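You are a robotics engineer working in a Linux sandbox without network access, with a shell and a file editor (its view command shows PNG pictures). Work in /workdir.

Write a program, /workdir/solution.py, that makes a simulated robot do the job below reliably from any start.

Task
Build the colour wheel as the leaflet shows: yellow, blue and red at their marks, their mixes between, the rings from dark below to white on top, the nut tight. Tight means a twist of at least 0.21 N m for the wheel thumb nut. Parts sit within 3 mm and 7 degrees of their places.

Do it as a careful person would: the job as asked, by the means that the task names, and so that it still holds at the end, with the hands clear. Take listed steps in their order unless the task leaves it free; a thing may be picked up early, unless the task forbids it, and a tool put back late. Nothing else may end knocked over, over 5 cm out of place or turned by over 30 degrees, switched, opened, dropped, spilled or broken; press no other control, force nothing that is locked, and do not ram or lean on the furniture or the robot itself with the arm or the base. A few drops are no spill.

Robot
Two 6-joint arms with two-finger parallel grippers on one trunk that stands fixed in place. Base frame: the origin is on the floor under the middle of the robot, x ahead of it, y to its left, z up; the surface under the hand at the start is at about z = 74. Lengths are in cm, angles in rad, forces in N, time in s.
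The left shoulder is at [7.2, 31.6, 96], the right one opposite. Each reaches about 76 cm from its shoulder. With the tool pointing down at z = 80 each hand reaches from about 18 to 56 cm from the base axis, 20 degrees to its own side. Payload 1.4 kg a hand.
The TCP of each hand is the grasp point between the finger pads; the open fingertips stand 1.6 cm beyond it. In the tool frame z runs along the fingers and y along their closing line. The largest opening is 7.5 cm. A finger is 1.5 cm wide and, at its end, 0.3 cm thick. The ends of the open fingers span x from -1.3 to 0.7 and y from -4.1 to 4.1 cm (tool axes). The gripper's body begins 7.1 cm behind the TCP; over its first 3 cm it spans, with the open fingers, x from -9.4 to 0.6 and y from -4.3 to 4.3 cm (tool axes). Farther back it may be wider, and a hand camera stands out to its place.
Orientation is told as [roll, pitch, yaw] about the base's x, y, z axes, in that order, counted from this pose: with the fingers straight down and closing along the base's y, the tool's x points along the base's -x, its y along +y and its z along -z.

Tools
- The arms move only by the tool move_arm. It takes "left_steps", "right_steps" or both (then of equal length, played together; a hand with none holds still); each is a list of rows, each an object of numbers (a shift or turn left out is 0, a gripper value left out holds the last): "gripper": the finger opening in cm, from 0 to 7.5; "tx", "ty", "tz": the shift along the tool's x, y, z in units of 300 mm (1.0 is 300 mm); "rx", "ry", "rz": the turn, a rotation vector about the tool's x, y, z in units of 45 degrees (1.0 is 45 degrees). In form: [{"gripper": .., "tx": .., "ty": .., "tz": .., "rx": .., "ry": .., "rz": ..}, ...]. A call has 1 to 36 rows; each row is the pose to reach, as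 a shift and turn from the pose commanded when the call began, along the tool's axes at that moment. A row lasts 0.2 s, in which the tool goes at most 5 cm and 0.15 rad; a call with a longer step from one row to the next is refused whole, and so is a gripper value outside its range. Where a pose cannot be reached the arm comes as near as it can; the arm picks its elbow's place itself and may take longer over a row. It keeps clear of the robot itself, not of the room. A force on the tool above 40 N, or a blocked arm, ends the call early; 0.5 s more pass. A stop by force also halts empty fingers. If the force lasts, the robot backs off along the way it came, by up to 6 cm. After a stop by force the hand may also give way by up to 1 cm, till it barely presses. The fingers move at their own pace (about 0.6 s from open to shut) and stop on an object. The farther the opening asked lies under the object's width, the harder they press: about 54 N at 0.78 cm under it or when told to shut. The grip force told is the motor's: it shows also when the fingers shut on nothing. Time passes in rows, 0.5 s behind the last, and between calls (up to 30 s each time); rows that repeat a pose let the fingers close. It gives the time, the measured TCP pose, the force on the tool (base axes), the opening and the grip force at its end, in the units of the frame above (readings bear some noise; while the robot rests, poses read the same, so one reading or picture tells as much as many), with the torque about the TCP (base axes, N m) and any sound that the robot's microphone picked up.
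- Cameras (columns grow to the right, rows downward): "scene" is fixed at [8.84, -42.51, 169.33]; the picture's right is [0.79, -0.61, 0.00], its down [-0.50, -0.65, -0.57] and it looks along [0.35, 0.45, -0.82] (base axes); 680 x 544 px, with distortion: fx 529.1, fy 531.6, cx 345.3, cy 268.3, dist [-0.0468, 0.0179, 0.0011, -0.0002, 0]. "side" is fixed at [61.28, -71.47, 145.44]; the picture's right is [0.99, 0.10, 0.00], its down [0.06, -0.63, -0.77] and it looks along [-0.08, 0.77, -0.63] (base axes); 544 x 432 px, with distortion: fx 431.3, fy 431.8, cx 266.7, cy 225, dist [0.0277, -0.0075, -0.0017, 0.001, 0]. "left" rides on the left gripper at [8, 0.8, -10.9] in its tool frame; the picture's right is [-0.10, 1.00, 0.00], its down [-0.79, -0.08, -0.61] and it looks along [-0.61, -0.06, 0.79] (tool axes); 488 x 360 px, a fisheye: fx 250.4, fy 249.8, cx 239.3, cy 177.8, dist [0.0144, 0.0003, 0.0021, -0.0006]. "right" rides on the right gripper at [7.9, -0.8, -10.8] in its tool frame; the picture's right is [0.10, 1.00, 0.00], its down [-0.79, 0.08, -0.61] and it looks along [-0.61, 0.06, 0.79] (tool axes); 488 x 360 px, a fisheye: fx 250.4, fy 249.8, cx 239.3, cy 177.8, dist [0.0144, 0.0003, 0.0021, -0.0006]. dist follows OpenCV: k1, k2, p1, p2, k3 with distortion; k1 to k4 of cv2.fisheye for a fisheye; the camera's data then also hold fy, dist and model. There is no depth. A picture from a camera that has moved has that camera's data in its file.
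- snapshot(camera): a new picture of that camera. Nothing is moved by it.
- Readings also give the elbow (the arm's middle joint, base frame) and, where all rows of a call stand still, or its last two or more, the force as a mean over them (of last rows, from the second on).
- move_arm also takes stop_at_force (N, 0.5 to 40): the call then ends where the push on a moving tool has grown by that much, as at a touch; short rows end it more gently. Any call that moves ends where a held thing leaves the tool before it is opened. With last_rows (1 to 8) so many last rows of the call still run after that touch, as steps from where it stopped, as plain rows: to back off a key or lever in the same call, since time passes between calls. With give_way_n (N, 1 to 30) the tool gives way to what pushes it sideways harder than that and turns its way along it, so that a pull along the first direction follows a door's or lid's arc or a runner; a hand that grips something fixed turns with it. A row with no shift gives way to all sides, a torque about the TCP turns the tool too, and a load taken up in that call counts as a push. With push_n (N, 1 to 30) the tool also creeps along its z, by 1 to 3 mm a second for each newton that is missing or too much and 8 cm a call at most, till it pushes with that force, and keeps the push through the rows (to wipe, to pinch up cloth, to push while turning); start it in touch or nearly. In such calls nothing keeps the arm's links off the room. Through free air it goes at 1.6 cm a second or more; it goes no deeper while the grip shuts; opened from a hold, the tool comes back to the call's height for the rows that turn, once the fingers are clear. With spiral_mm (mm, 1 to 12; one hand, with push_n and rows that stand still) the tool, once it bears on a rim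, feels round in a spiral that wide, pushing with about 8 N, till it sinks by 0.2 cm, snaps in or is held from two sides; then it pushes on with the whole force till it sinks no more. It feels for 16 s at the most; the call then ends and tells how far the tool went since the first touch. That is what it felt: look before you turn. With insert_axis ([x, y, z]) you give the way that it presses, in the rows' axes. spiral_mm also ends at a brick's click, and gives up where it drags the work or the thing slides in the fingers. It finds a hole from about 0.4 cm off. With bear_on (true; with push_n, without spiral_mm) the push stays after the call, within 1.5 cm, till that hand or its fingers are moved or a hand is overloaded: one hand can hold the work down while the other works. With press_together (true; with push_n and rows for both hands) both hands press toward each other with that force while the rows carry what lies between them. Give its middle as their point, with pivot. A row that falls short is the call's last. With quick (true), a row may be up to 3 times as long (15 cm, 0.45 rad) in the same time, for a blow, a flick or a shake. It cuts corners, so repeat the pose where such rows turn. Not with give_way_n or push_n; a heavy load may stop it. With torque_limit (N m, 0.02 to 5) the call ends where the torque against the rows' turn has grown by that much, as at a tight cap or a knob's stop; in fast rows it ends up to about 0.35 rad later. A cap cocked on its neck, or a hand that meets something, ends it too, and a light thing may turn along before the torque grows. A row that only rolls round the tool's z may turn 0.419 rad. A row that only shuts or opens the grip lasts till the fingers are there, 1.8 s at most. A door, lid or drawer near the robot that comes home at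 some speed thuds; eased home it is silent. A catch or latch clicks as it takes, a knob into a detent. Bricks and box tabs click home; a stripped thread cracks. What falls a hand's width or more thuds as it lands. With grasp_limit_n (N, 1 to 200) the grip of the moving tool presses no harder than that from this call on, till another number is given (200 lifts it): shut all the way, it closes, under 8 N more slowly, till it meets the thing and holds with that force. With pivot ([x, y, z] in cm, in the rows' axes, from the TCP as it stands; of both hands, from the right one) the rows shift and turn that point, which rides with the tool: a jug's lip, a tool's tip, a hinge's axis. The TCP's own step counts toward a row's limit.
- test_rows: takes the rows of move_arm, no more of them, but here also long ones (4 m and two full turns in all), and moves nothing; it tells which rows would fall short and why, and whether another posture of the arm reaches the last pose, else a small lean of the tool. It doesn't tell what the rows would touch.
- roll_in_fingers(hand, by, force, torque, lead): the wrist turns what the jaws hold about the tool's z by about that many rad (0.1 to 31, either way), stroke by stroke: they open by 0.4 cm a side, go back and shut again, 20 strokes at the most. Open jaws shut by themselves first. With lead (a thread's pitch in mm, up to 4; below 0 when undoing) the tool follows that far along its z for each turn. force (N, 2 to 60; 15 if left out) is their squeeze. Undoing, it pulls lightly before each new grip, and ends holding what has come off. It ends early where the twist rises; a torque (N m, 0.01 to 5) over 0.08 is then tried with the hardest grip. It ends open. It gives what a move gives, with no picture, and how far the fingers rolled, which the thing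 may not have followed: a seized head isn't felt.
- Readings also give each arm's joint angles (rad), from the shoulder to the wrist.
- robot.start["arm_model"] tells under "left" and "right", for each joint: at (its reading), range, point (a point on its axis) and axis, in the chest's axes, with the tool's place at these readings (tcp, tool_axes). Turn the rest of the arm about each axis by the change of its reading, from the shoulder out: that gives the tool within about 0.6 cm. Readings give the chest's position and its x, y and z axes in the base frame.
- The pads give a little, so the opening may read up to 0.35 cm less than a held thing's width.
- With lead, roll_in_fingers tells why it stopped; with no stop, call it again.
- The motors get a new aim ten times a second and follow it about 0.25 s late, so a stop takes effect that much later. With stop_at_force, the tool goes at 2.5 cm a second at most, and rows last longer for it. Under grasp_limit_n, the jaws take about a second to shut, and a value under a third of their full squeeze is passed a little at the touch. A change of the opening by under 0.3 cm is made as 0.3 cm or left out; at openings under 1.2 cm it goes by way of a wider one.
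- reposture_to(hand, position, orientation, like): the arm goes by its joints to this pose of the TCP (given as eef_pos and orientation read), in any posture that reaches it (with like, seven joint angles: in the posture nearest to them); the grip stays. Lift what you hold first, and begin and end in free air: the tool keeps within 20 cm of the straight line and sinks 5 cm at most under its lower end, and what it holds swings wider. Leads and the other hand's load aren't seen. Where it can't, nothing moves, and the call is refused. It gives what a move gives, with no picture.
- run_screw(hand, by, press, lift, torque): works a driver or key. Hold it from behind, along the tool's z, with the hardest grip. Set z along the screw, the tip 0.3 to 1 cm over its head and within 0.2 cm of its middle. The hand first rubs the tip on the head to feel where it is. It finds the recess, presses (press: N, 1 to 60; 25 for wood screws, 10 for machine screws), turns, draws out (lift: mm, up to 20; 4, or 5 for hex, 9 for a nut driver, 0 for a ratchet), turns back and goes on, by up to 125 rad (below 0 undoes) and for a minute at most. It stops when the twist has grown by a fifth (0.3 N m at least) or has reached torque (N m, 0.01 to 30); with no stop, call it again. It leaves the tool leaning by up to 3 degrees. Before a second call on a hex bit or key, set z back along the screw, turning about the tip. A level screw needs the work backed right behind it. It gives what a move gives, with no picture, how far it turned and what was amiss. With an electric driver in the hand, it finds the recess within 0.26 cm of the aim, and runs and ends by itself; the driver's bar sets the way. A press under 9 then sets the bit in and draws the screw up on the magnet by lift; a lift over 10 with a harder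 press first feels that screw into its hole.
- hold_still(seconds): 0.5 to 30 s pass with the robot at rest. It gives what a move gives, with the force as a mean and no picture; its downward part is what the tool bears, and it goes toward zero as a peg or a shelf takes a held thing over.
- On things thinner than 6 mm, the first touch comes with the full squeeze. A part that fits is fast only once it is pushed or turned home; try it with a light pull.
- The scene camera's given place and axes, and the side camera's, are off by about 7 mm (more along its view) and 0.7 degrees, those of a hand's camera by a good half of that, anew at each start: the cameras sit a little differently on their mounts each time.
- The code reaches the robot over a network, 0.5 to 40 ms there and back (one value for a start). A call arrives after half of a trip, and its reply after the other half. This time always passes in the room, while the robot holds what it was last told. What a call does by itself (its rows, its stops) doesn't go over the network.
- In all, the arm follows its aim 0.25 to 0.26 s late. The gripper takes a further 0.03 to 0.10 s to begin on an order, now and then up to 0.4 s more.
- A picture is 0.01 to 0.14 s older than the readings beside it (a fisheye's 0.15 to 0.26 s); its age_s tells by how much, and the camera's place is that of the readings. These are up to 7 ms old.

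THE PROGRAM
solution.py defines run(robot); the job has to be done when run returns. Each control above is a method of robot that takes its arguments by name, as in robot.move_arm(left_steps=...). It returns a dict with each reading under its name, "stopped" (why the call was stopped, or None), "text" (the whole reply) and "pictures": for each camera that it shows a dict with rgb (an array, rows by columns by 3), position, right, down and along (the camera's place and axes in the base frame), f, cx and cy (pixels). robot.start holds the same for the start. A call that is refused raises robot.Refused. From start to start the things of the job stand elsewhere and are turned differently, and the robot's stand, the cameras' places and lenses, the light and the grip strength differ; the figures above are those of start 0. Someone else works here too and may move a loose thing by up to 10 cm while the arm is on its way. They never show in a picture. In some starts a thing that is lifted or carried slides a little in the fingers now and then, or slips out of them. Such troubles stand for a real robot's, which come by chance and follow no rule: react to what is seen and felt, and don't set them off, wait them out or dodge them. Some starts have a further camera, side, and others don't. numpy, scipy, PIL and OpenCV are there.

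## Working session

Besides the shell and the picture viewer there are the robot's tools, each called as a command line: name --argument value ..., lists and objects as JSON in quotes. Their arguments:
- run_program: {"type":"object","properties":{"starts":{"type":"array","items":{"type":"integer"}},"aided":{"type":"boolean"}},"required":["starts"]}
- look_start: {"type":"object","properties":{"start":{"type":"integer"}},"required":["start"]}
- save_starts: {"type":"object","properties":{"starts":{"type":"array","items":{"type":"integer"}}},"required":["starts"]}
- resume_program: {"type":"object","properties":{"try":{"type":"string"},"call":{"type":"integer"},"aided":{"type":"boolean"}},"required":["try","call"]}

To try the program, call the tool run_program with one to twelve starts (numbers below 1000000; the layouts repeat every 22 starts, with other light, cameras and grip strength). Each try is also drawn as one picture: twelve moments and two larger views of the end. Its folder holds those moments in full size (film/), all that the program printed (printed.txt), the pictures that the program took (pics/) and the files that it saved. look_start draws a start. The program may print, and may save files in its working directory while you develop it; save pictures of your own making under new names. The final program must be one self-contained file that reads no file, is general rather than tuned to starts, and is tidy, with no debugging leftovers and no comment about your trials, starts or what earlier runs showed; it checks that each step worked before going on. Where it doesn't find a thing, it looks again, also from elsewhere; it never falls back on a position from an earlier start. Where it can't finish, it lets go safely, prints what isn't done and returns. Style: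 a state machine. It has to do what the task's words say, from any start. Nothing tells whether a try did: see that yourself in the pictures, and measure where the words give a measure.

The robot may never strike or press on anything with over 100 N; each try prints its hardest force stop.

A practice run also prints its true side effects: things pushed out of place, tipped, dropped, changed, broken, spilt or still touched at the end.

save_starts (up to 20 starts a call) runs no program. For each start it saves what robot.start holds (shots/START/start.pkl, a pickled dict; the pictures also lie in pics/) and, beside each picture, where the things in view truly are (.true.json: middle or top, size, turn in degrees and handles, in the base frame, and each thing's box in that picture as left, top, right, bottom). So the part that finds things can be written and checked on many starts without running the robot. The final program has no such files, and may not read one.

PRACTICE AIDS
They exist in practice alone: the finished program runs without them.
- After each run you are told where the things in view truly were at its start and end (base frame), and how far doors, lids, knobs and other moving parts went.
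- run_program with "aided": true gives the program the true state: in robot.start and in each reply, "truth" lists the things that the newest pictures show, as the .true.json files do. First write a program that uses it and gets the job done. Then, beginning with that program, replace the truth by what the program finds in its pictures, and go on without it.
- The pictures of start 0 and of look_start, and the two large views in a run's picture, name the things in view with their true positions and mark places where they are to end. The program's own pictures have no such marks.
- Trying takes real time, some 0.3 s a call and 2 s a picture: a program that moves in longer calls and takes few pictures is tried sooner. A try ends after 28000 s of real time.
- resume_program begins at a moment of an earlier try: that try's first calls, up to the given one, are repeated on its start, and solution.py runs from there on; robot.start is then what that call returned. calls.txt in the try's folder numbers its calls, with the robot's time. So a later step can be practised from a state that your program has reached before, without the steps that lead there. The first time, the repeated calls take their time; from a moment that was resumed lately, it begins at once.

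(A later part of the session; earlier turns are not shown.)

```bash
cd /workdir; mkdir -p v; python3 -c "
from PIL import Image
im=Image.open('shots/0/pics/000_scene.png'); print(im.size)
im.crop((370,30,570,260)).resize((1200,1380),Image.LANCZOS).save('v/leaf.png')
im.crop((160,100,560,400)).resize((1600,1200),Image.LANCZOS).save('v/tab.png')
"
python3 - <<'E'
import json,glob
for s in range(20):
    T={}
    for f in glob.glob(f'/workdir/shots/{s}/pics/*.true.json'):
        for t in json.load(open(f))['things']:
            T[t['name']]=t
    print('---',s, len(glob.glob(f'/workdir/shots/{s}/pics/*.png')))
    for n,t in T.items():
        print('  ',n,t['centre'],t['size'],t['yaw'],t['tilt'],t['foot_top_z'],{k:v for k,v in t.items() if k not in('name','centre','size','yaw','tilt','foot_top_z','box')})
E
```

```text
(680, 544)
--- 0 4
   wheel base [54.0, 16.0, 80.8] [26.0, 26.0, 11.2] -90.0 0 [75.2, 86.4] {}
   yellow colour block [54.2, 51.3, 76.1] [6.0, 5.3, 1.8] 60.0 0 [75.2, 77.0] {}
   lime colour block [45.1, -10.4, 76.1] [5.3, 3.9, 1.8] -123.0 0 [75.2, 77.0] {}
   green colour block [44.3, 36.1, 76.1] [5.6, 4.6, 1.8] -56.0 0 [75.2, 77.0] {}
   teal colour block [34.7, -8.3, 74.9] [5.3, 3.9, 1.8] -139.0 0 [74.0, 75.8] {}
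   blue colour block [35.8, 33.6, 74.9] [6.0, 5.3, 1.8] 66.0 0 [74.0, 75.8] {}
   indigo colour block [46.8, -31.4, 74.9] [5.3, 3.9, 1.8] 123.0 0 [74.0, 75.8] {}
   violet colour block [62.5, 34.2, 76.1] [5.6, 4.6, 1.8] -42.0 0 [75.2, 77.0] {}
   magenta colour block [70.1, -5.7, 76.1] [5.3, 3.9, 1.8] -76.0 0 [75.2, 77.0] {}
   red colour block [49.7, -1.9, 76.1] [6.0, 5.3, 1.8] 168.0 0 [75.2, 77.0] {}
   vermilion colour block [72.4, 49.9, 75.8] [5.3, 3.9, 1.8] 81.0 26 [73.9, 77.6] {}
   orange colour block [66.8, -25.0, 76.1] [5.6, 4.6, 1.8] 55.0 0 [75.2, 77.0] {}
   amber colour block [37.5, 56.7, 75.5] [5.3, 3.9, 1.8] -34.0 16 [73.8, 77.3] {}
   black tone ring [62.0, -4.0, 76.0] [4.4, 4.4, 1.6] -90.0 0 [75.2, 76.8] {}
   umber tone ring [53.0, 36.0, 76.0] [4.4, 4.4, 1.6] -90.0 0 [75.2, 76.8] {}
   ochre tone ring [54.1, -18.8, 76.0] [4.4, 4.4, 1.6] -171.0 0 [75.2, 76.8] {}
--- 1 4
   wheel base [54.0, 1.0, 80.8] [26.0, 26.0, 11.2] -90.0 0 [75.2, 86.4] {}
   yellow colour block [53.5, 29.6, 76.1] [6.0, 5.3, 1.8] -130.0 0 [75.2, 77.0] {}
   lime colour block [45.1, -30.2, 76.1] [5.3, 3.9, 1.8] 57.0 0 [75.2, 77.0] {}
   green colour block [38.3, 18.7, 75.8] [5.6, 4.6, 1.8] 171.0 17 [74.0, 77.6] {}
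   teal colour block [52.9, -19.0, 76.1] [5.3, 3.9, 1.8] -99.0 0 [75.2, 77.0] {}
   blue colour block [48.6, 43.6, 76.1] [6.0, 5.3, 1.8] 93.0 0 [75.2, 77.0] {}
   indigo colour block [39.6, -44.8, 74.9] [5.3, 3.9, 1.8] 72.0 0 [74.0, 75.8] {}
   violet colour block [66.6, 21.7, 76.1] [5.6, 4.6, 1.8] -47.0 0 [75.2, 77.0] {}
   magenta colour block [69.7, -42.9, 75.9] [5.3, 3.9, 1.8] -124.0 18 [74.0, 77.7] {}
   red colour block [38.7, -17.2, 75.8] [6.0, 5.3, 1.8] -164.0 26 [73.4, 78.2] {}
   vermilion colour block [67.5, 32.5, 76.1] [5.3, 3.9, 1.8] -86.0 0 [75.2, 77.0] {}
   orange colour block [60.7, -25.9, 76.1] [5.6, 4.6, 1.8] -94.0 0 [75.2, 77.0] {}
   amber colour block [36.9, 30.0, 75.5] [5.3, 3.9, 1.8] -47.0 17 [73.7, 77.2] {}
   black tone ring [62.0, -19.0, 76.0] [4.4, 4.4, 1.6] -90.0 0 [75.2, 76.8] {}
   umber tone ring [53.0, 21.0, 76.0] [4.4, 4.4, 1.6] -90.0 0 [75.2, 76.8] {}
   ochre tone ring [51.9, -45.3, 74.8] [4.4, 4.4, 1.6] 55.0 0 [74.0, 75.6] {}
--- 2 4
   wheel base [54.4, -2.4, 80.8] [26.0, 26.0, 11.2] -90.0 0 [75.2, 86.4] {}
   yellow colour block [34.9, 22.5, 74.9] [6.0, 5.3, 1.8] 46.0 0 [74.0, 75.8] {}
   lime colour block [53.7, -47.7, 75.5] [5.3, 3.9, 1.8] -22.0 15 [73.9, 77.1] {}
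   green colour block [44.6, 17.8, 76.1] [5.6, 4.6, 1.8] -56.0 0 [75.2, 77.0] {}
   teal colour block [45.5, -26.4, 76.1] [5.3, 3.9, 1.8] -14.0 0 [75.2, 77.0] {}
   blue colour block [41.0, 38.4, 76.1] [6.0, 5.3, 1.8] -156.0 0 [75.2, 77.0] {}
   indigo colour block [37.5, -37.8, 75.5] [5.3, 3.9, 1.8] -121.0 15 [73.9, 77.1] {}
   violet colour block [69.0, 17.8, 76.1] [5.6, 4.6, 1.8] 97.0 0 [75.2, 77.0] {}
   magenta colour block [70.7, -27.2, 76.1] [5.3, 3.9, 1.8] 150.0 0 [75.2, 77.0] {}
   red colour block [36.2, -25.1, 74.9] [6.0, 5.3, 1.8] 108.0 0 [74.0, 75.8] {}
   vermilion colour block [61.7, 43.4, 75.4] [5.3, 3.9, 1.8] 127.0 16 [73.7, 77.1] {}
   orange colour block [72.3, -37.5, 76.0] [5.6, 4.6, 1.8] -54.0 19 [74.0, 78.0] {}
   amber colour block [35.5, 29.7, 74.9] [5.3, 3.9, 1.8] -1.0 0 [74.0, 75.8] {}
   black tone ring [62.4, -22.4, 76.0] [4.4, 4.4, 1.6] -90.0 0 [75.2, 76.8] {}
   umber tone ring [53.3, 17.6, 76.0] [4.4, 4.4, 1.6] -90.0 0 [75.2, 76.8] {}
   ochre tone ring [53.6, -38.6, 76.0] [4.4, 4.4, 1.6] 0.0 0 [75.2, 76.8] {}
--- 3 4
   wheel base [54.0, 6.0, 80.8] [26.0, 26.0, 11.2] -90.0 0 [75.2, 86.4] {}
   yellow colour block [53.5, 34.6, 76.1] [6.0, 5.3, 1.8] -130.0 0 [75.2, 77.0] {}
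   lime colour block [43.9, -32.0, 76.1] [5.3, 3.9, 1.8] -93.0 0 [75.2, 77.0] {}
   green colour block [42.5, 25.6, 76.1] [5.6, 4.6, 1.8] -134.0 0 [75.2, 77.0] {}
   teal colour block [52.9, -14.0, 76.1] [5.3, 3.9, 1.8] -99.0 0 [75.2, 77.0] {}
   blue colour block [53.6, 44.3, 76.1] [6.0, 5.3, 1.8] -62.0 0 [75.2, 77.0] {}
   indigo colour block [41.1, -39.9, 75.4] [5.3, 3.9, 1.8] -34.0 16 [73.7, 77.1] {}
   violet colour block [72.9, 39.0, 75.7] [5.6, 4.6, 1.8] 41.0 18 [73.7, 77.7] {}
   magenta colour block [60.9, -38.1, 75.7] [5.3, 3.9, 1.8] 179.0 27 [74.0, 77.4] {}
   red colour block [35.0, -18.7, 74.9] [6.0, 5.3, 1.8] 117.0 0 [74.0, 75.8] {}
   vermilion colour block [72.5, 21.9, 75.8] [5.3, 3.9, 1.8] -127.0 18 [74.0, 77.6] {}
   orange colour block [70.3, -28.1, 76.1] [5.6, 4.6, 1.8] -176.0 0 [75.2, 77.0] {}
   amber colour block [45.0, 47.5, 76.1] [5.3, 3.9, 1.8] -125.0 0 [75.2, 77.0] {}
   black tone ring [62.0, -14.0, 76.0] [4.4, 4.4, 1.6] -90.0 0 [75.2, 76.8] {}
   umber tone ring [53.0, 26.0, 76.0] [4.4, 4.4, 1.6] -90.0 0 [75.2, 76.8] {}
   ochre tone ring [54.7, -30.2, 76.0] [4.4, 4.4, 1.6] -74.0 0 [75.2, 76.8] {}
--- 4 4
   wheel base [54.4, 5.6, 80.8] [26.0, 26.0, 11.2] -90.0 0 [75.2, 86.4] {}
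   yellow colour block [54.1, 34.2, 76.1] [6.0, 5.3, 1.8] -130.0 0 [75.2, 77.0] {}
   lime colour block [39.9, -36.4, 76.1] [5.3, 3.9, 1.8] 135.0 0 [75.2, 77.0] {}
   green colour block [37.5, 28.5, 75.5] [5.6, 4.6, 1.8] -118.0 14 [73.9, 77.2] {}
   teal colour block [53.3, -14.4, 76.1] [5.3, 3.9, 1.8] -99.0 0 [75.2, 77.0] {}
   blue colour block [53.1, 47.3, 76.1] [6.0, 5.3, 1.8] 24.0 0 [75.2, 77.0] {}
   indigo colour block [35.3, -27.4, 74.9] [5.3, 3.9, 1.8] 66.0 0 [74.0, 75.8] {}
   violet colour block [62.8, 25.7, 76.1] [5.6, 4.6, 1.8] -68.0 0 [75.2, 77.0] {}
   magenta colour block [69.7, -35.2, 76.1] [5.3, 3.9, 1.8] -21.0 0 [75.2, 77.0] {}
   red colour block [41.2, -13.9, 76.1] [6.0, 5.3, 1.8] -81.0 0 [75.2, 77.0] {}
   vermilion colour block [66.6, 36.6, 76.1] [5.3, 3.9, 1.8] 77.0 0 [75.2, 77.0] {}
   orange colour block [64.5, -26.8, 76.1] [5.6, 4.6, 1.8] -136.0 0 [75.2, 77.0] {}
   amber colour block [34.6, 42.6, 74.9] [5.3, 3.9, 1.8] -109.0 0 [74.0, 75.8] {}
   black tone ring [62.1, -13.4, 76.0] [4.4, 4.4, 1.6] 23.0 0 [75.2, 76.8] {}
   umber tone ring [53.5, 25.6, 76.0] [4.4, 4.4, 1.6] -90.0 0 [75.2, 76.8] {}
   ochre tone ring [52.5, -36.4, 76.0] [4.4, 4.4, 1.6] 42.0 0 [75.2, 76.8] {}
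--- 5 4
   wheel base [54.0, 6.0, 80.8] [26.0, 26.0, 11.2] -90.0 0 [75.2, 86.4] {}
   yellow colour block [53.5, 34.6, 76.1] [6.0, 5.3, 1.8] -130.0 0 [75.2, 77.0] {}
   lime colour block [43.5, -38.0, 75.8] [5.3, 3.9, 1.8] -127.0 17 [74.0, 77.7] {}
   green colour block [39.6, 27.5, 76.1] [5.6, 4.6, 1.8] -105.0 0 [75.2, 77.0] {}
   teal colour block [47.9, -12.1, 76.1] [5.3, 3.9, 1.8] 71.0 0 [75.2, 77.0] {}
   blue colour block [52.6, 45.4, 76.1] [6.0, 5.3, 1.8] -5.0 0 [75.2, 77.0] {}
   indigo colour block [35.2, -30.8, 74.9] [5.3, 3.9, 1.8] -139.0 0 [74.0, 75.8] {}
   violet colour block [72.2, 40.7, 75.9] [5.6, 4.6, 1.8] -155.0 18 [74.0, 77.9] {}
   magenta colour block [69.4, -18.4, 76.1] [5.3, 3.9, 1.8] 74.0 0 [75.2, 77.0] {}
   red colour block [34.3, -19.9, 74.9] [6.0, 5.3, 1.8] -114.0 0 [74.0, 75.8] {}
   vermilion colour block [70.8, 23.2, 76.1] [5.3, 3.9, 1.8] 101.0 0 [75.2, 77.0] {}
   orange colour block [68.1, -28.2, 76.1] [5.6, 4.6, 1.8] -152.0 0 [75.2, 77.0] {}
   amber colour block [43.1, 50.0, 75.7] [5.3, 3.9, 1.8] -100.0 23 [73.8, 77.7] {}
   black tone ring [62.0, -14.0, 76.0] [4.4, 4.4, 1.6] -90.0 0 [75.2, 76.8] {}
   umber tone ring [53.0, 26.0, 76.0] [4.4, 4.4, 1.6] -90.0 0 [75.2, 76.8] {}
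   ochre tone ring [52.3, -34.4, 76.0] [4.4, 4.4, 1.6] 171.0 0 [75.2, 76.8] {}
--- 6 4
   wheel base [54.0, 6.0, 80.8] [26.0, 26.0, 11.2] -90.0 0 [75.2, 86.4] {}
   yellow colour block [36.3, 23.1, 74.9] [6.0, 5.3, 1.8] 83.0 0 [74.0, 75.8] {}
   lime colour block [46.3, -30.9, 76.1] [5.3, 3.9, 1.8] 5.0 0 [75.2, 77.0] {}
   green colour block [44.3, 26.1, 76.1] [5.6, 4.6, 1.8] -56.0 0 [75.2, 77.0] {}
   teal colour block [54.3, -12.1, 76.1] [5.3, 3.9, 1.8] 96.0 0 [75.2, 77.0] {}
   blue colour block [54.1, 38.1, 76.1] [6.0, 5.3, 1.8] -171.0 0 [75.2, 77.0] {}
   indigo colour block [43.7, -40.6, 74.9] [5.3, 3.9, 1.8] -15.0 0 [74.0, 75.8] {}
   violet colour block [72.7, 42.9, 75.8] [5.6, 4.6, 1.8] -176.0 18 [74.0, 77.5] {}
   magenta colour block [60.9, -39.2, 75.6] [5.3, 3.9, 1.8] -141.0 24 [74.0, 77.2] {}
   red colour block [35.8, -19.6, 74.9] [6.0, 5.3, 1.8] 58.0 0 [74.0, 75.8] {}
   vermilion colour block [72.4, 35.2, 75.8] [5.3, 3.9, 1.8] -113.0 20 [74.0, 77.7] {}
   orange colour block [72.6, -15.5, 75.8] [5.6, 4.6, 1.8] 70.0 20 [73.9, 77.7] {}
   amber colour block [39.9, 41.4, 76.1] [5.3, 3.9, 1.8] -168.0 0 [75.2, 77.0] {}
   black tone ring [62.0, -14.0, 76.0] [4.4, 4.4, 1.6] -90.0 0 [75.2, 76.8] {}
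   umber tone ring [53.0, 26.0, 76.0] [4.4, 4.4, 1.6] -90.0 0 [75.2, 76.8] {}
   ochre tone ring [53.3, -34.4, 76.0] [4.4, 4.4, 1.6] -75.0 0 [75.2, 76.8] {}
--- 7 4
   wheel base [54.0, 1.0, 80.8] [26.0, 26.0, 11.2] -90.0 0 [75.2, 86.4] {}
   yellow colour block [53.5, 29.6, 76.1] [6.0, 5.3, 1.8] -130.0 0 [75.2, 77.0] {}
   lime colour block [45.6, -39.9, 76.1] [5.3, 3.9, 1.8] 133.0 0 [75.2, 77.0] {}
   green colour block [35.8, 42.7, 74.9] [5.6, 4.6, 1.8] 42.0 0 [74.0, 75.8] {}
   teal colour block [35.2, -20.3, 74.9] [5.3, 3.9, 1.8] -112.0 0 [74.0, 75.8] {}
   blue colour block [53.6, 39.3, 76.1] [6.0, 5.3, 1.8] -62.0 0 [75.2, 77.0] {}
   indigo colour block [43.9, -28.0, 76.1] [5.3, 3.9, 1.8] -105.0 0 [75.2, 77.0] {}
   violet colour block [72.0, 38.3, 76.0] [5.6, 4.6, 1.8] -146.0 18 [74.0, 78.0] {}
   magenta colour block [62.2, -40.9, 76.1] [5.3, 3.9, 1.8] -99.0 0 [75.2, 77.0] {}
   red colour block [50.6, -18.5, 76.1] [6.0, 5.3, 1.8] 105.0 0 [75.2, 77.0] {}
   vermilion colour block [67.9, 22.4, 76.1] [5.3, 3.9, 1.8] -143.0 0 [75.2, 77.0] {}
   orange colour block [71.1, -40.9, 76.1] [5.6, 4.6, 1.8] 26.0 0 [75.2, 77.0] {}
   amber colour block [43.9, 44.9, 75.9] [5.3, 3.9, 1.8] 42.0 18 [74.0, 77.7] {}
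   black tone ring [63.9, -19.0, 76.0] [4.4, 4.4, 1.6] -89.0 0 [75.2, 76.8] {}
   umber tone ring [53.0, 21.0, 76.0] [4.4, 4.4, 1.6] -90.0 0 [75.2, 76.8] {}
   ochre tone ring [53.0, -37.0, 76.0] [4.4, 4.4, 1.6] -90.0 0 [75.2, 76.8] {}
--- 8 4
   wheel base [54.0, 6.0, 80.8] [26.0, 26.0, 11.2] -90.0 0 [75.2, 86.4] {}
   yellow colour block [44.3, 49.9, 75.9] [6.0, 5.3, 1.8] 146.0 19 [73.7, 78.0] {}
   lime colour block [42.7, -25.5, 76.1] [5.3, 3.9, 1.8] 118.0 0 [75.2, 77.0] {}
   green colour block [36.9, 39.3, 75.4] [5.6, 4.6, 1.8] -2.0 15 [73.7, 77.1] {}
   teal colour block [53.0, -14.0, 76.1] [5.3, 3.9, 1.8] -99.0 0 [75.2, 77.0] {}
   blue colour block [35.1, 31.4, 74.9] [6.0, 5.3, 1.8] -117.0 0 [74.0, 75.8] {}
   indigo colour block [34.8, -25.6, 74.9] [5.3, 3.9, 1.8] -156.0 0 [74.0, 75.8] {}
   violet colour block [72.6, 26.3, 75.8] [5.6, 4.6, 1.8] -33.0 15 [74.0, 77.7] {}
   magenta colour block [69.1, -19.6, 76.1] [5.3, 3.9, 1.8] 169.0 0 [75.2, 77.0] {}
   red colour block [44.6, -13.8, 76.1] [6.0, 5.3, 1.8] -74.0 0 [75.2, 77.0] {}
   vermilion colour block [57.1, 37.7, 76.1] [5.3, 3.9, 1.8] 14.0 0 [75.2, 77.0] {}
   orange colour block [70.4, -31.1, 76.1] [5.6, 4.6, 1.8] 108.0 0 [75.2, 77.0] {}
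   amber colour block [53.4, 51.4, 74.9] [5.3, 3.9, 1.8] 80.0 0 [74.0, 75.8] {}
   black tone ring [62.0, -14.0, 76.0] [4.4, 4.4, 1.6] -90.0 0 [75.2, 76.8] {}
   umber tone ring [53.0, 26.0, 76.0] [4.4, 4.4, 1.6] -90.0 0 [75.2, 76.8] {}
   ochre tone ring [53.7, -35.0, 76.0] [4.4, 4.4, 1.6] 143.0 0 [75.2, 76.8] {}
--- 9 4
   wheel base [54.0, 11.0, 80.8] [26.0, 26.0, 11.2] -90.0 0 [75.2, 86.4] {}
   yellow colour block [35.2, 30.5, 74.9] [6.0, 5.3, 1.8] 74.0 0 [74.0, 75.8] {}
   lime colour block [44.8, -32.0, 76.1] [5.3, 3.9, 1.8] -16.0 0 [75.2, 77.0] {}
   green colour block [36.1, 42.1, 74.9] [5.6, 4.6, 1.8] 23.0 0 [74.0, 75.8] {}
   teal colour block [33.9, -10.0, 74.9] [5.3, 3.9, 1.8] -142.0 0 [74.0, 75.8] {}
   blue colour block [51.8, 41.4, 76.1] [6.0, 5.3, 1.8] -89.0 0 [75.2, 77.0] {}
   indigo colour block [35.7, -18.4, 74.9] [5.3, 3.9, 1.8] 117.0 0 [74.0, 75.8] {}
   violet colour block [61.7, 40.4, 76.1] [5.6, 4.6, 1.8] -25.0 0 [75.2, 77.0] {}
   magenta colour block [70.5, -20.2, 76.1] [5.3, 3.9, 1.8] -84.0 0 [75.2, 77.0] {}
   red colour block [43.9, -10.6, 76.1] [6.0, 5.3, 1.8] -166.0 0 [75.2, 77.0] {}
   vermilion colour block [71.2, 43.5, 76.1] [5.3, 3.9, 1.8] -101.0 0 [75.2, 77.0] {}
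   orange colour block [68.4, -27.5, 76.1] [5.6, 4.6, 1.8] 89.0 0 [75.2, 77.0] {}
   amber colour block [40.8, 53.3, 76.1] [5.3, 3.9, 1.8] -156.0 0 [75.2, 77.0] {}
   black tone ring [62.0, -9.0, 76.0] [4.4, 4.4, 1.6] -90.0 0 [75.2, 76.8] {}
   umber tone ring [53.0, 31.0, 76.0] [4.4, 4.4, 1.6] -90.0 0 [75.2, 76.8] {}
   ochre tone ring [51.7, -31.8, 76.0] [4.4, 4.4, 1.6] 177.0 0 [75.2, 76.8] {}
--- 10 4
   wheel base [54.0, 1.0, 80.8] [26.0, 26.0, 11.2] -90.0 0 [75.2, 86.4] {}
   yellow colour block [53.5, 29.6, 76.1] [6.0, 5.3, 1.8] -130.0 0 [75.2, 77.0] {}
   lime colour block [41.0, -35.2, 76.1] [5.3, 3.9, 1.8] 23.0 0 [75.2, 77.0] {}
   green colour block [35.3, 26.2, 74.9] [5.6, 4.6, 1.8] -10.0 0 [74.0, 75.8] {}
   teal colour block [49.9, -18.1, 76.1] [5.3, 3.9, 1.8] 179.0 0 [75.2, 77.0] {}
   blue colour block [42.2, 45.4, 75.6] [6.0, 5.3, 1.8] -104.0 20 [73.6, 77.7] {}
   indigo colour block [38.6, -44.3, 75.4] [5.3, 3.9, 1.8] -79.0 16 [73.7, 77.2] {}
   violet colour block [67.0, 20.5, 76.1] [5.6, 4.6, 1.8] -142.0 0 [75.2, 77.0] {}
   magenta colour block [64.2, -26.6, 76.1] [5.3, 3.9, 1.8] 155.0 0 [75.2, 77.0] {}
   red colour block [35.2, -22.1, 74.9] [6.0, 5.3, 1.8] -123.0 0 [74.0, 75.8] {}
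   vermilion colour block [68.9, 46.6, 75.5] [5.3, 3.9, 1.8] -128.0 17 [73.7, 77.2] {}
   orange colour block [70.1, -36.2, 76.1] [5.6, 4.6, 1.8] -61.0 0 [75.2, 77.0] {}
   amber colour block [35.3, 36.7, 74.9] [5.3, 3.9, 1.8] 87.0 0 [74.0, 75.8] {}
   black tone ring [62.0, -19.0, 76.0] [4.4, 4.4, 1.6] -90.0 0 [75.2, 76.8] {}
   umber tone ring [53.0, 21.0, 76.0] [4.4, 4.4, 1.6] -90.0 0 [75.2, 76.8] {}
   ochre tone ring [53.6, -41.7, 76.0] [4.4, 4.4, 1.6] -66.0 0 [75.2, 76.8] {}
--- 11 4
   wheel base [54.0, 6.0, 80.8] [26.0, 26.0, 11.2] -90.0 0 [75.2, 86.4] {}
   yellow colour block [52.2, 40.0, 76.1] [6.0, 5.3, 1.8] 148.0 0 [75.2, 77.0] {}
   lime colour block [36.3, -31.7, 74.9] [5.3, 3.9, 1.8] 136.0 0 [74.0, 75.8] {}
   green colour block [34.7, 34.8, 74.9] [5.6, 4.6, 1.8] 172.0 0 [74.0, 75.8] {}
   teal colour block [53.3, -16.8, 76.1] [5.3, 3.9, 1.8] 122.0 0 [75.2, 77.0] {}
   blue colour block [54.0, 49.8, 75.9] [6.0, 5.3, 1.8] 92.0 21 [74.0, 77.8] {}
   indigo colour block [46.1, -31.6, 76.1] [5.3, 3.9, 1.8] -136.0 0 [75.2, 77.0] {}
   violet colour block [71.1, 21.5, 76.1] [5.6, 4.6, 1.8] -84.0 0 [75.2, 77.0] {}
   magenta colour block [69.8, -19.8, 76.1] [5.3, 3.9, 1.8] -158.0 0 [75.2, 77.0] {}
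   red colour block [44.0, -11.8, 76.1] [6.0, 5.3, 1.8] 17.0 0 [75.2, 77.0] {}
   vermilion colour block [60.1, 51.7, 75.4] [5.3, 3.9, 1.8] 91.0 14 [73.8, 77.0] {}
   orange colour block [60.8, -33.4, 76.1] [5.6, 4.6, 1.8] -69.0 0 [75.2, 77.0] {}
   amber colour block [45.6, 50.5, 75.7] [5.3, 3.9, 1.8] 78.0 16 [74.0, 77.4] {}
   black tone ring [62.8, -14.7, 76.0] [4.4, 4.4, 1.6] 173.0 0 [75.2, 76.8] {}
   umber tone ring [53.0, 26.0, 76.0] [4.4, 4.4, 1.6] -90.0 0 [75.2, 76.8] {}
   ochre tone ring [53.0, -32.0, 76.0] [4.4, 4.4, 1.6] -90.0 0 [75.2, 76.8] {}
--- 12 4
   wheel base [54.0, 16.0, 80.8] [26.0, 26.0, 11.2] -90.0 0 [75.2, 86.4] {}
   yellow colour block [37.2, 54.4, 75.5] [6.0, 5.3, 1.8] 88.0 15 [74.0, 77.1] {}
   lime colour block [38.3, -29.2, 74.9] [5.3, 3.9, 1.8] 122.0 0 [74.0, 75.8] {}
   green colour block [42.1, 38.2, 76.1] [5.6, 4.6, 1.8] 3.0 0 [75.2, 77.0] {}
   teal colour block [36.8, -5.6, 74.9] [5.3, 3.9, 1.8] 77.0 0 [74.0, 75.8] {}
   blue colour block [53.6, 54.3, 76.1] [6.0, 5.3, 1.8] -62.0 0 [75.2, 77.0] {}
   indigo colour block [34.6, -13.4, 74.9] [5.3, 3.9, 1.8] 144.0 0 [74.0, 75.8] {}
   violet colour block [69.3, 46.2, 76.1] [5.6, 4.6, 1.8] -107.0 0 [75.2, 77.0] {}
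   magenta colour block [68.3, -28.8, 75.6] [5.3, 3.9, 1.8] 97.0 16 [74.0, 77.3] {}
   red colour block [44.6, -3.8, 76.1] [6.0, 5.3, 1.8] -74.0 0 [75.2, 77.0] {}
   vermilion colour block [70.4, 58.3, 76.1] [5.3, 3.9, 1.8] -140.0 0 [75.2, 77.0] {}
   orange colour block [65.6, -13.9, 76.1] [5.6, 4.6, 1.8] 154.0 0 [75.2, 77.0] {}
   amber colour block [52.9, 44.1, 76.1] [5.3, 3.9, 1.8] 57.0 0 [75.2, 77.0] {}
   black tone ring [63.4, -5.4, 76.0] [4.4, 4.4, 1.6] -52.0 0 [75.2, 76.8] {}
   umber tone ring [53.0, 36.0, 76.0] [4.4, 4.4, 1.6] -90.0 0 [75.2, 76.8] {}
   ochre tone ring [52.5, -25.4, 76.0] [4.4, 4.4, 1.6] -10.0 0 [75.2, 76.8] {}
--- 13 4
   wheel base [54.0, 16.0, 80.8] [26.0, 26.0, 11.2] -90.0 0 [75.2, 86.4] {}
   yellow colour block [43.1, 52.8, 76.1] [6.0, 5.3, 1.8] -168.0 0 [75.2, 77.0] {}
   lime colour block [36.4, -18.9, 75.4] [5.3, 3.9, 1.8] -40.0 15 [73.7, 77.0] {}
   green colour block [52.1, 45.4, 76.1] [5.6, 4.6, 1.8] 117.0 0 [75.2, 77.0] {}
   teal colour block [52.9, -4.0, 76.1] [5.3, 3.9, 1.8] -99.0 0 [75.2, 77.0] {}
   blue colour block [34.7, 41.9, 74.9] [6.0, 5.3, 1.8] -124.0 0 [74.0, 75.8] {}
   indigo colour block [51.7, -28.7, 75.5] [5.3, 3.9, 1.8] 3.0 20 [74.0, 77.1] {}
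   violet colour block [70.1, 43.6, 76.1] [5.6, 4.6, 1.8] -51.0 0 [75.2, 77.0] {}
   magenta colour block [69.5, -21.6, 76.1] [5.3, 3.9, 1.8] -164.0 0 [75.2, 77.0] {}
   red colour block [44.6, -3.8, 76.1] [6.0, 5.3, 1.8] -74.0 0 [75.2, 77.0] {}
   vermilion colour block [69.2, 59.4, 76.0] [5.3, 3.9, 1.8] 26.0 24 [74.0, 78.0] {}
   orange colour block [59.5, -16.6, 76.1] [5.6, 4.6, 1.8] -80.0 0 [75.2, 77.0] {}
   amber colour block [43.1, 61.0, 75.6] [5.3, 3.9, 1.8] 31.0 25 [74.0, 77.3] {}
   black tone ring [62.0, -4.0, 76.0] [4.4, 4.4, 1.6] -90.0 0 [75.2, 76.8] {}
   umber tone ring [53.0, 36.0, 76.0] [4.4, 4.4, 1.6] -90.0 0 [75.2, 76.8] {}
   ochre tone ring [53.0, -22.0, 76.0] [4.4, 4.4, 1.6] -90.0 0 [75.2, 76.8] {}
--- 14 4
   wheel base [54.0, -4.0, 80.8] [26.0, 26.0, 11.2] -90.0 0 [75.2, 86.4] {}
   yellow colour block [53.5, 24.6, 76.1] [6.0, 5.3, 1.8] -130.0 0 [75.2, 77.0] {}
   lime colour block [35.3, -32.6, 74.9] [5.3, 3.9, 1.8] 93.0 0 [74.0, 75.8] {}
   green colour block [38.7, 37.0, 75.9] [5.6, 4.6, 1.8] 6.0 20 [74.0, 77.7] {}
   teal colour block [43.8, -22.3, 76.1] [5.3, 3.9, 1.8] -63.0 0 [75.2, 77.0] {}
   blue colour block [34.6, 28.5, 74.9] [6.0, 5.3, 1.8] 128.0 0 [74.0, 75.8] {}
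   indigo colour block [45.6, -36.1, 76.1] [5.3, 3.9, 1.8] -100.0 0 [75.2, 77.0] {}
   violet colour block [71.1, 27.1, 76.1] [5.6, 4.6, 1.8] 101.0 0 [75.2, 77.0] {}
   magenta colour block [59.6, -46.0, 76.1] [5.3, 3.9, 1.8] -172.0 0 [75.2, 77.0] {}
   red colour block [35.4, -21.1, 74.9] [6.0, 5.3, 1.8] -96.0 0 [74.0, 75.8] {}
   vermilion colour block [64.8, 13.9, 76.1] [5.3, 3.9, 1.8] 25.0 0 [75.2, 77.0] {}
   orange colour block [69.9, -22.8, 76.1] [5.6, 4.6, 1.8] -99.0 0 [75.2, 77.0] {}
   amber colour block [35.4, 18.9, 74.9] [5.3, 3.9, 1.8] -139.0 0 [74.0, 75.8] {}
   black tone ring [62.0, -22.1, 76.0] [4.4, 4.4, 1.6] -120.0 0 [75.2, 76.8] {}
   umber tone ring [53.0, 16.0, 76.0] [4.4, 4.4, 1.6] -90.0 0 [75.2, 76.8] {}
   ochre tone ring [53.0, -42.0, 76.0] [4.4, 4.4, 1.6] -90.0 0 [75.2, 76.8] {}
--- 15 4
   wheel base [54.0, -4.0, 80.8] [26.0, 26.0, 11.2] -90.0 0 [75.2, 86.4] {}
   yellow colour block [53.5, 24.6, 76.1] [6.0, 5.3, 1.8] -130.0 0 [75.2, 77.0] {}
   lime colour block [45.6, -44.6, 76.1] [5.3, 3.9, 1.8] 78.0 0 [75.2, 77.0] {}
   green colour block [35.8, 24.3, 74.9] [5.6, 4.6, 1.8] -167.0 0 [74.0, 75.8] {}
   teal colour block [52.9, -24.0, 76.1] [5.3, 3.9, 1.8] -99.0 0 [75.2, 77.0] {}
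   blue colour block [45.1, 18.2, 76.1] [6.0, 5.3, 1.8] 80.0 0 [75.2, 77.0] {}
   indigo colour block [35.4, -31.0, 74.9] [5.3, 3.9, 1.8] 12.0 0 [74.0, 75.8] {}
   violet colour block [62.4, 23.5, 76.1] [5.6, 4.6, 1.8] 135.0 0 [75.2, 77.0] {}
   magenta colour block [66.6, -38.9, 76.1] [5.3, 3.9, 1.8] 16.0 0 [75.2, 77.0] {}
   red colour block [34.3, -22.9, 74.9] [6.0, 5.3, 1.8] 129.0 0 [74.0, 75.8] {}
   vermilion colour block [70.7, 35.5, 76.1] [5.3, 3.9, 1.8] -90.0 0 [75.2, 77.0] {}
   orange colour block [68.7, -24.5, 76.1] [5.6, 4.6, 1.8] -75.0 0 [75.2, 77.0] {}
   amber colour block [40.7, 39.5, 76.0] [5.3, 3.9, 1.8] -24.0 23 [74.0, 77.9] {}
   black tone ring [62.0, -24.0, 76.0] [4.4, 4.4, 1.6] -90.0 0 [75.2, 76.8] {}
   umber tone ring [53.0, 16.0, 76.0] [4.4, 4.4, 1.6] -90.0 0 [75.2, 76.8] {}
   ochre tone ring [52.4, -42.7, 76.0] [4.4, 4.4, 1.6] -7.0 0 [75.2, 76.8] {}
--- 16 4
   wheel base [54.0, -4.0, 80.8] [26.0, 26.0, 11.2] -90.0 0 [75.2, 86.4] {}
   yellow colour block [53.5, 24.6, 76.1] [6.0, 5.3, 1.8] -130.0 0 [75.2, 77.0] {}
   lime colour block [54.5, -48.6, 75.6] [5.3, 3.9, 1.8] 175.0 23 [74.0, 77.2] {}
   green colour block [34.5, 18.6, 74.9] [5.6, 4.6, 1.8] 105.0 0 [74.0, 75.8] {}
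   teal colour block [53.5, -22.2, 76.1] [5.3, 3.9, 1.8] -82.0 0 [75.2, 77.0] {}
   blue colour block [51.2, 35.2, 76.1] [6.0, 5.3, 1.8] -64.0 0 [75.2, 77.0] {}
   indigo colour block [45.8, -52.0, 74.9] [5.3, 3.9, 1.8] 51.0 0 [74.0, 75.8] {}
   violet colour block [68.3, 14.8, 76.1] [5.6, 4.6, 1.8] -35.0 0 [75.2, 77.0] {}
   magenta colour block [64.1, -34.7, 76.1] [5.3, 3.9, 1.8] 81.0 0 [75.2, 77.0] {}
   red colour block [44.3, -27.7, 76.1] [6.0, 5.3, 1.8] 117.0 0 [75.2, 77.0] {}
   vermilion colour block [71.1, 31.4, 76.1] [5.3, 3.9, 1.8] 12.0 0 [75.2, 77.0] {}
   orange colour block [69.4, -22.3, 76.1] [5.6, 4.6, 1.8] 96.0 0 [75.2, 77.0] {}
   amber colour block [36.1, 39.0, 74.9] [5.3, 3.9, 1.8] -118.0 0 [74.0, 75.8] {}
   black tone ring [60.2, -21.8, 76.0] [4.4, 4.4, 1.6] 174.0 0 [75.2, 76.8] {}
   umber tone ring [53.0, 16.0, 76.0] [4.4, 4.4, 1.6] -90.0 0 [75.2, 76.8] {}
   ochre tone ring [53.0, -42.0, 76.0] [4.4, 4.4, 1.6] -90.0 0 [75.2, 76.8] {}
--- 17 4
   wheel base [54.0, 11.0, 80.8] [26.0, 26.0, 11.2] -90.0 0 [75.2, 86.4] {}
   yellow colour block [53.5, 39.6, 76.1] [6.0, 5.3, 1.8] -130.0 0 [75.2, 77.0] {}
   lime colour block [44.5, -35.2, 74.9] [5.3, 3.9, 1.8] 177.0 0 [74.0, 75.8] {}
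   green colour block [35.1, 41.9, 74.9] [5.6, 4.6, 1.8] 93.0 0 [74.0, 75.8] {}
   teal colour block [52.9, -9.0, 76.1] [5.3, 3.9, 1.8] -99.0 0 [75.2, 77.0] {}
   blue colour block [37.1, 32.5, 75.5] [6.0, 5.3, 1.8] -3.0 16 [73.6, 77.3] {}
   indigo colour block [52.0, -25.1, 76.1] [5.3, 3.9, 1.8] 44.0 0 [75.2, 77.0] {}
   violet colour block [72.5, 45.1, 75.7] [5.6, 4.6, 1.8] 15.0 25 [73.5, 78.0] {}
   magenta colour block [71.9, -26.2, 76.0] [5.3, 3.9, 1.8] -117.0 23 [74.0, 78.0] {}
   red colour block [40.9, -8.5, 76.1] [6.0, 5.3, 1.8] -5.0 0 [75.2, 77.0] {}
   vermilion colour block [72.4, 34.7, 75.8] [5.3, 3.9, 1.8] -67.0 20 [74.0, 77.7] {}
   orange colour block [63.4, -26.7, 76.1] [5.6, 4.6, 1.8] 148.0 0 [75.2, 77.0] {}
   amber colour block [50.3, 55.2, 75.8] [5.3, 3.9, 1.8] 53.0 16 [74.0, 77.6] {}
   black tone ring [63.1, -10.1, 76.0] [4.4, 4.4, 1.6] -72.0 0 [75.2, 76.8] {}
   umber tone ring [53.0, 31.0, 76.0] [4.4, 4.4, 1.6] -90.0 0 [75.2, 76.8] {}
   ochre tone ring [53.1, -33.0, 75.6] [4.4, 4.4, 1.6] 141.0 25 [73.6, 77.6] {}
--- 18 4
   wheel base [54.0, 6.0, 80.8] [26.0, 26.0, 11.2] -90.0 0 [75.2, 86.4] {}
   yellow colour block [35.6, 48.3, 74.9] [6.0, 5.3, 1.8] 80.0 0 [74.0, 75.8] {}
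   lime colour block [35.2, -25.7, 74.9] [5.3, 3.9, 1.8] 124.0 0 [74.0, 75.8] {}
   green colour block [35.6, 23.0, 74.9] [5.6, 4.6, 1.8] 25.0 0 [74.0, 75.8] {}
   teal colour block [45.1, -17.5, 76.1] [5.3, 3.9, 1.8] 136.0 0 [75.2, 77.0] {}
   blue colour block [53.5, 36.6, 76.1] [6.0, 5.3, 1.8] 31.0 0 [75.2, 77.0] {}
   indigo colour block [36.1, -37.1, 74.9] [5.3, 3.9, 1.8] -48.0 0 [74.0, 75.8] {}
   violet colour block [71.4, 39.0, 76.1] [5.6, 4.6, 1.8] 72.0 0 [75.2, 77.0] {}
   magenta colour block [69.8, -20.8, 76.1] [5.3, 3.9, 1.8] 12.0 0 [75.2, 77.0] {}
   red colour block [36.0, -14.8, 74.9] [6.0, 5.3, 1.8] 25.0 0 [74.0, 75.8] {}
   vermilion colour block [61.9, 52.2, 75.4] [5.3, 3.9, 1.8] -134.0 14 [73.8, 77.0] {}
   orange colour block [66.6, -35.6, 76.1] [5.6, 4.6, 1.8] -73.0 0 [75.2, 77.0] {}
   amber colour block [50.8, 46.8, 76.1] [5.3, 3.9, 1.8] -167.0 0 [75.2, 77.0] {}
   black tone ring [62.0, -14.0, 76.0] [4.4, 4.4, 1.6] -90.0 0 [75.2, 76.8] {}
   umber tone ring [53.5, 24.2, 76.0] [4.4, 4.4, 1.6] 41.0 0 [75.2, 76.8] {}
   ochre tone ring [53.6, -34.6, 76.0] [4.4, 4.4, 1.6] 22.0 0 [75.2, 76.8] {}
--- 19 4
   wheel base [54.0, -4.0, 80.8] [26.0, 26.0, 11.2] -90.0 0 [75.2, 86.4] {}
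   yellow colour block [53.5, 24.6, 76.1] [6.0, 5.3, 1.8] -130.0 0 [75.2, 77.0] {}
   lime colour block [41.3, -48.4, 75.7] [5.3, 3.9, 1.8] -39.0 19 [73.8, 77.6] {}
   green colour block [34.8, 24.9, 74.9] [5.6, 4.6, 1.8] 117.0 0 [74.0, 75.8] {}
   teal colour block [52.8, -22.6, 76.1] [5.3, 3.9, 1.8] -140.0 0 [75.2, 77.0] {}
   blue colour block [53.3, 37.3, 76.1] [6.0, 5.3, 1.8] -163.0 0 [75.2, 77.0] {}
   indigo colour block [43.7, -37.2, 76.1] [5.3, 3.9, 1.8] 127.0 0 [75.2, 77.0] {}
   violet colour block [68.2, 24.0, 76.1] [5.6, 4.6, 1.8] 74.0 0 [75.2, 77.0] {}
   magenta colour block [64.2, -47.2, 76.1] [5.3, 3.9, 1.8] -12.0 0 [75.2, 77.0] {}
   red colour block [34.0, -24.6, 74.9] [6.0, 5.3, 1.8] -22.0 0 [74.0, 75.8] {}
   vermilion colour block [69.7, 34.6, 76.1] [5.3, 3.9, 1.8] 12.0 0 [75.2, 77.0] {}
   orange colour block [68.7, -24.3, 76.1] [5.6, 4.6, 1.8] 145.0 0 [75.2, 77.0] {}
   amber colour block [40.2, 38.2, 76.1] [5.3, 3.9, 1.8] -57.0 0 [75.2, 77.0] {}
   black tone ring [60.5, -25.4, 76.0] [4.4, 4.4, 1.6] -10.0 0 [75.2, 76.8] {}
   umber tone ring [53.0, 16.0, 76.0] [4.4, 4.4, 1.6] -90.0 0 [75.2, 76.8] {}
   ochre tone ring [53.0, -42.0, 76.0] [4.4, 4.4, 1.6] -90.0 0 [75.2, 76.8] {}
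```

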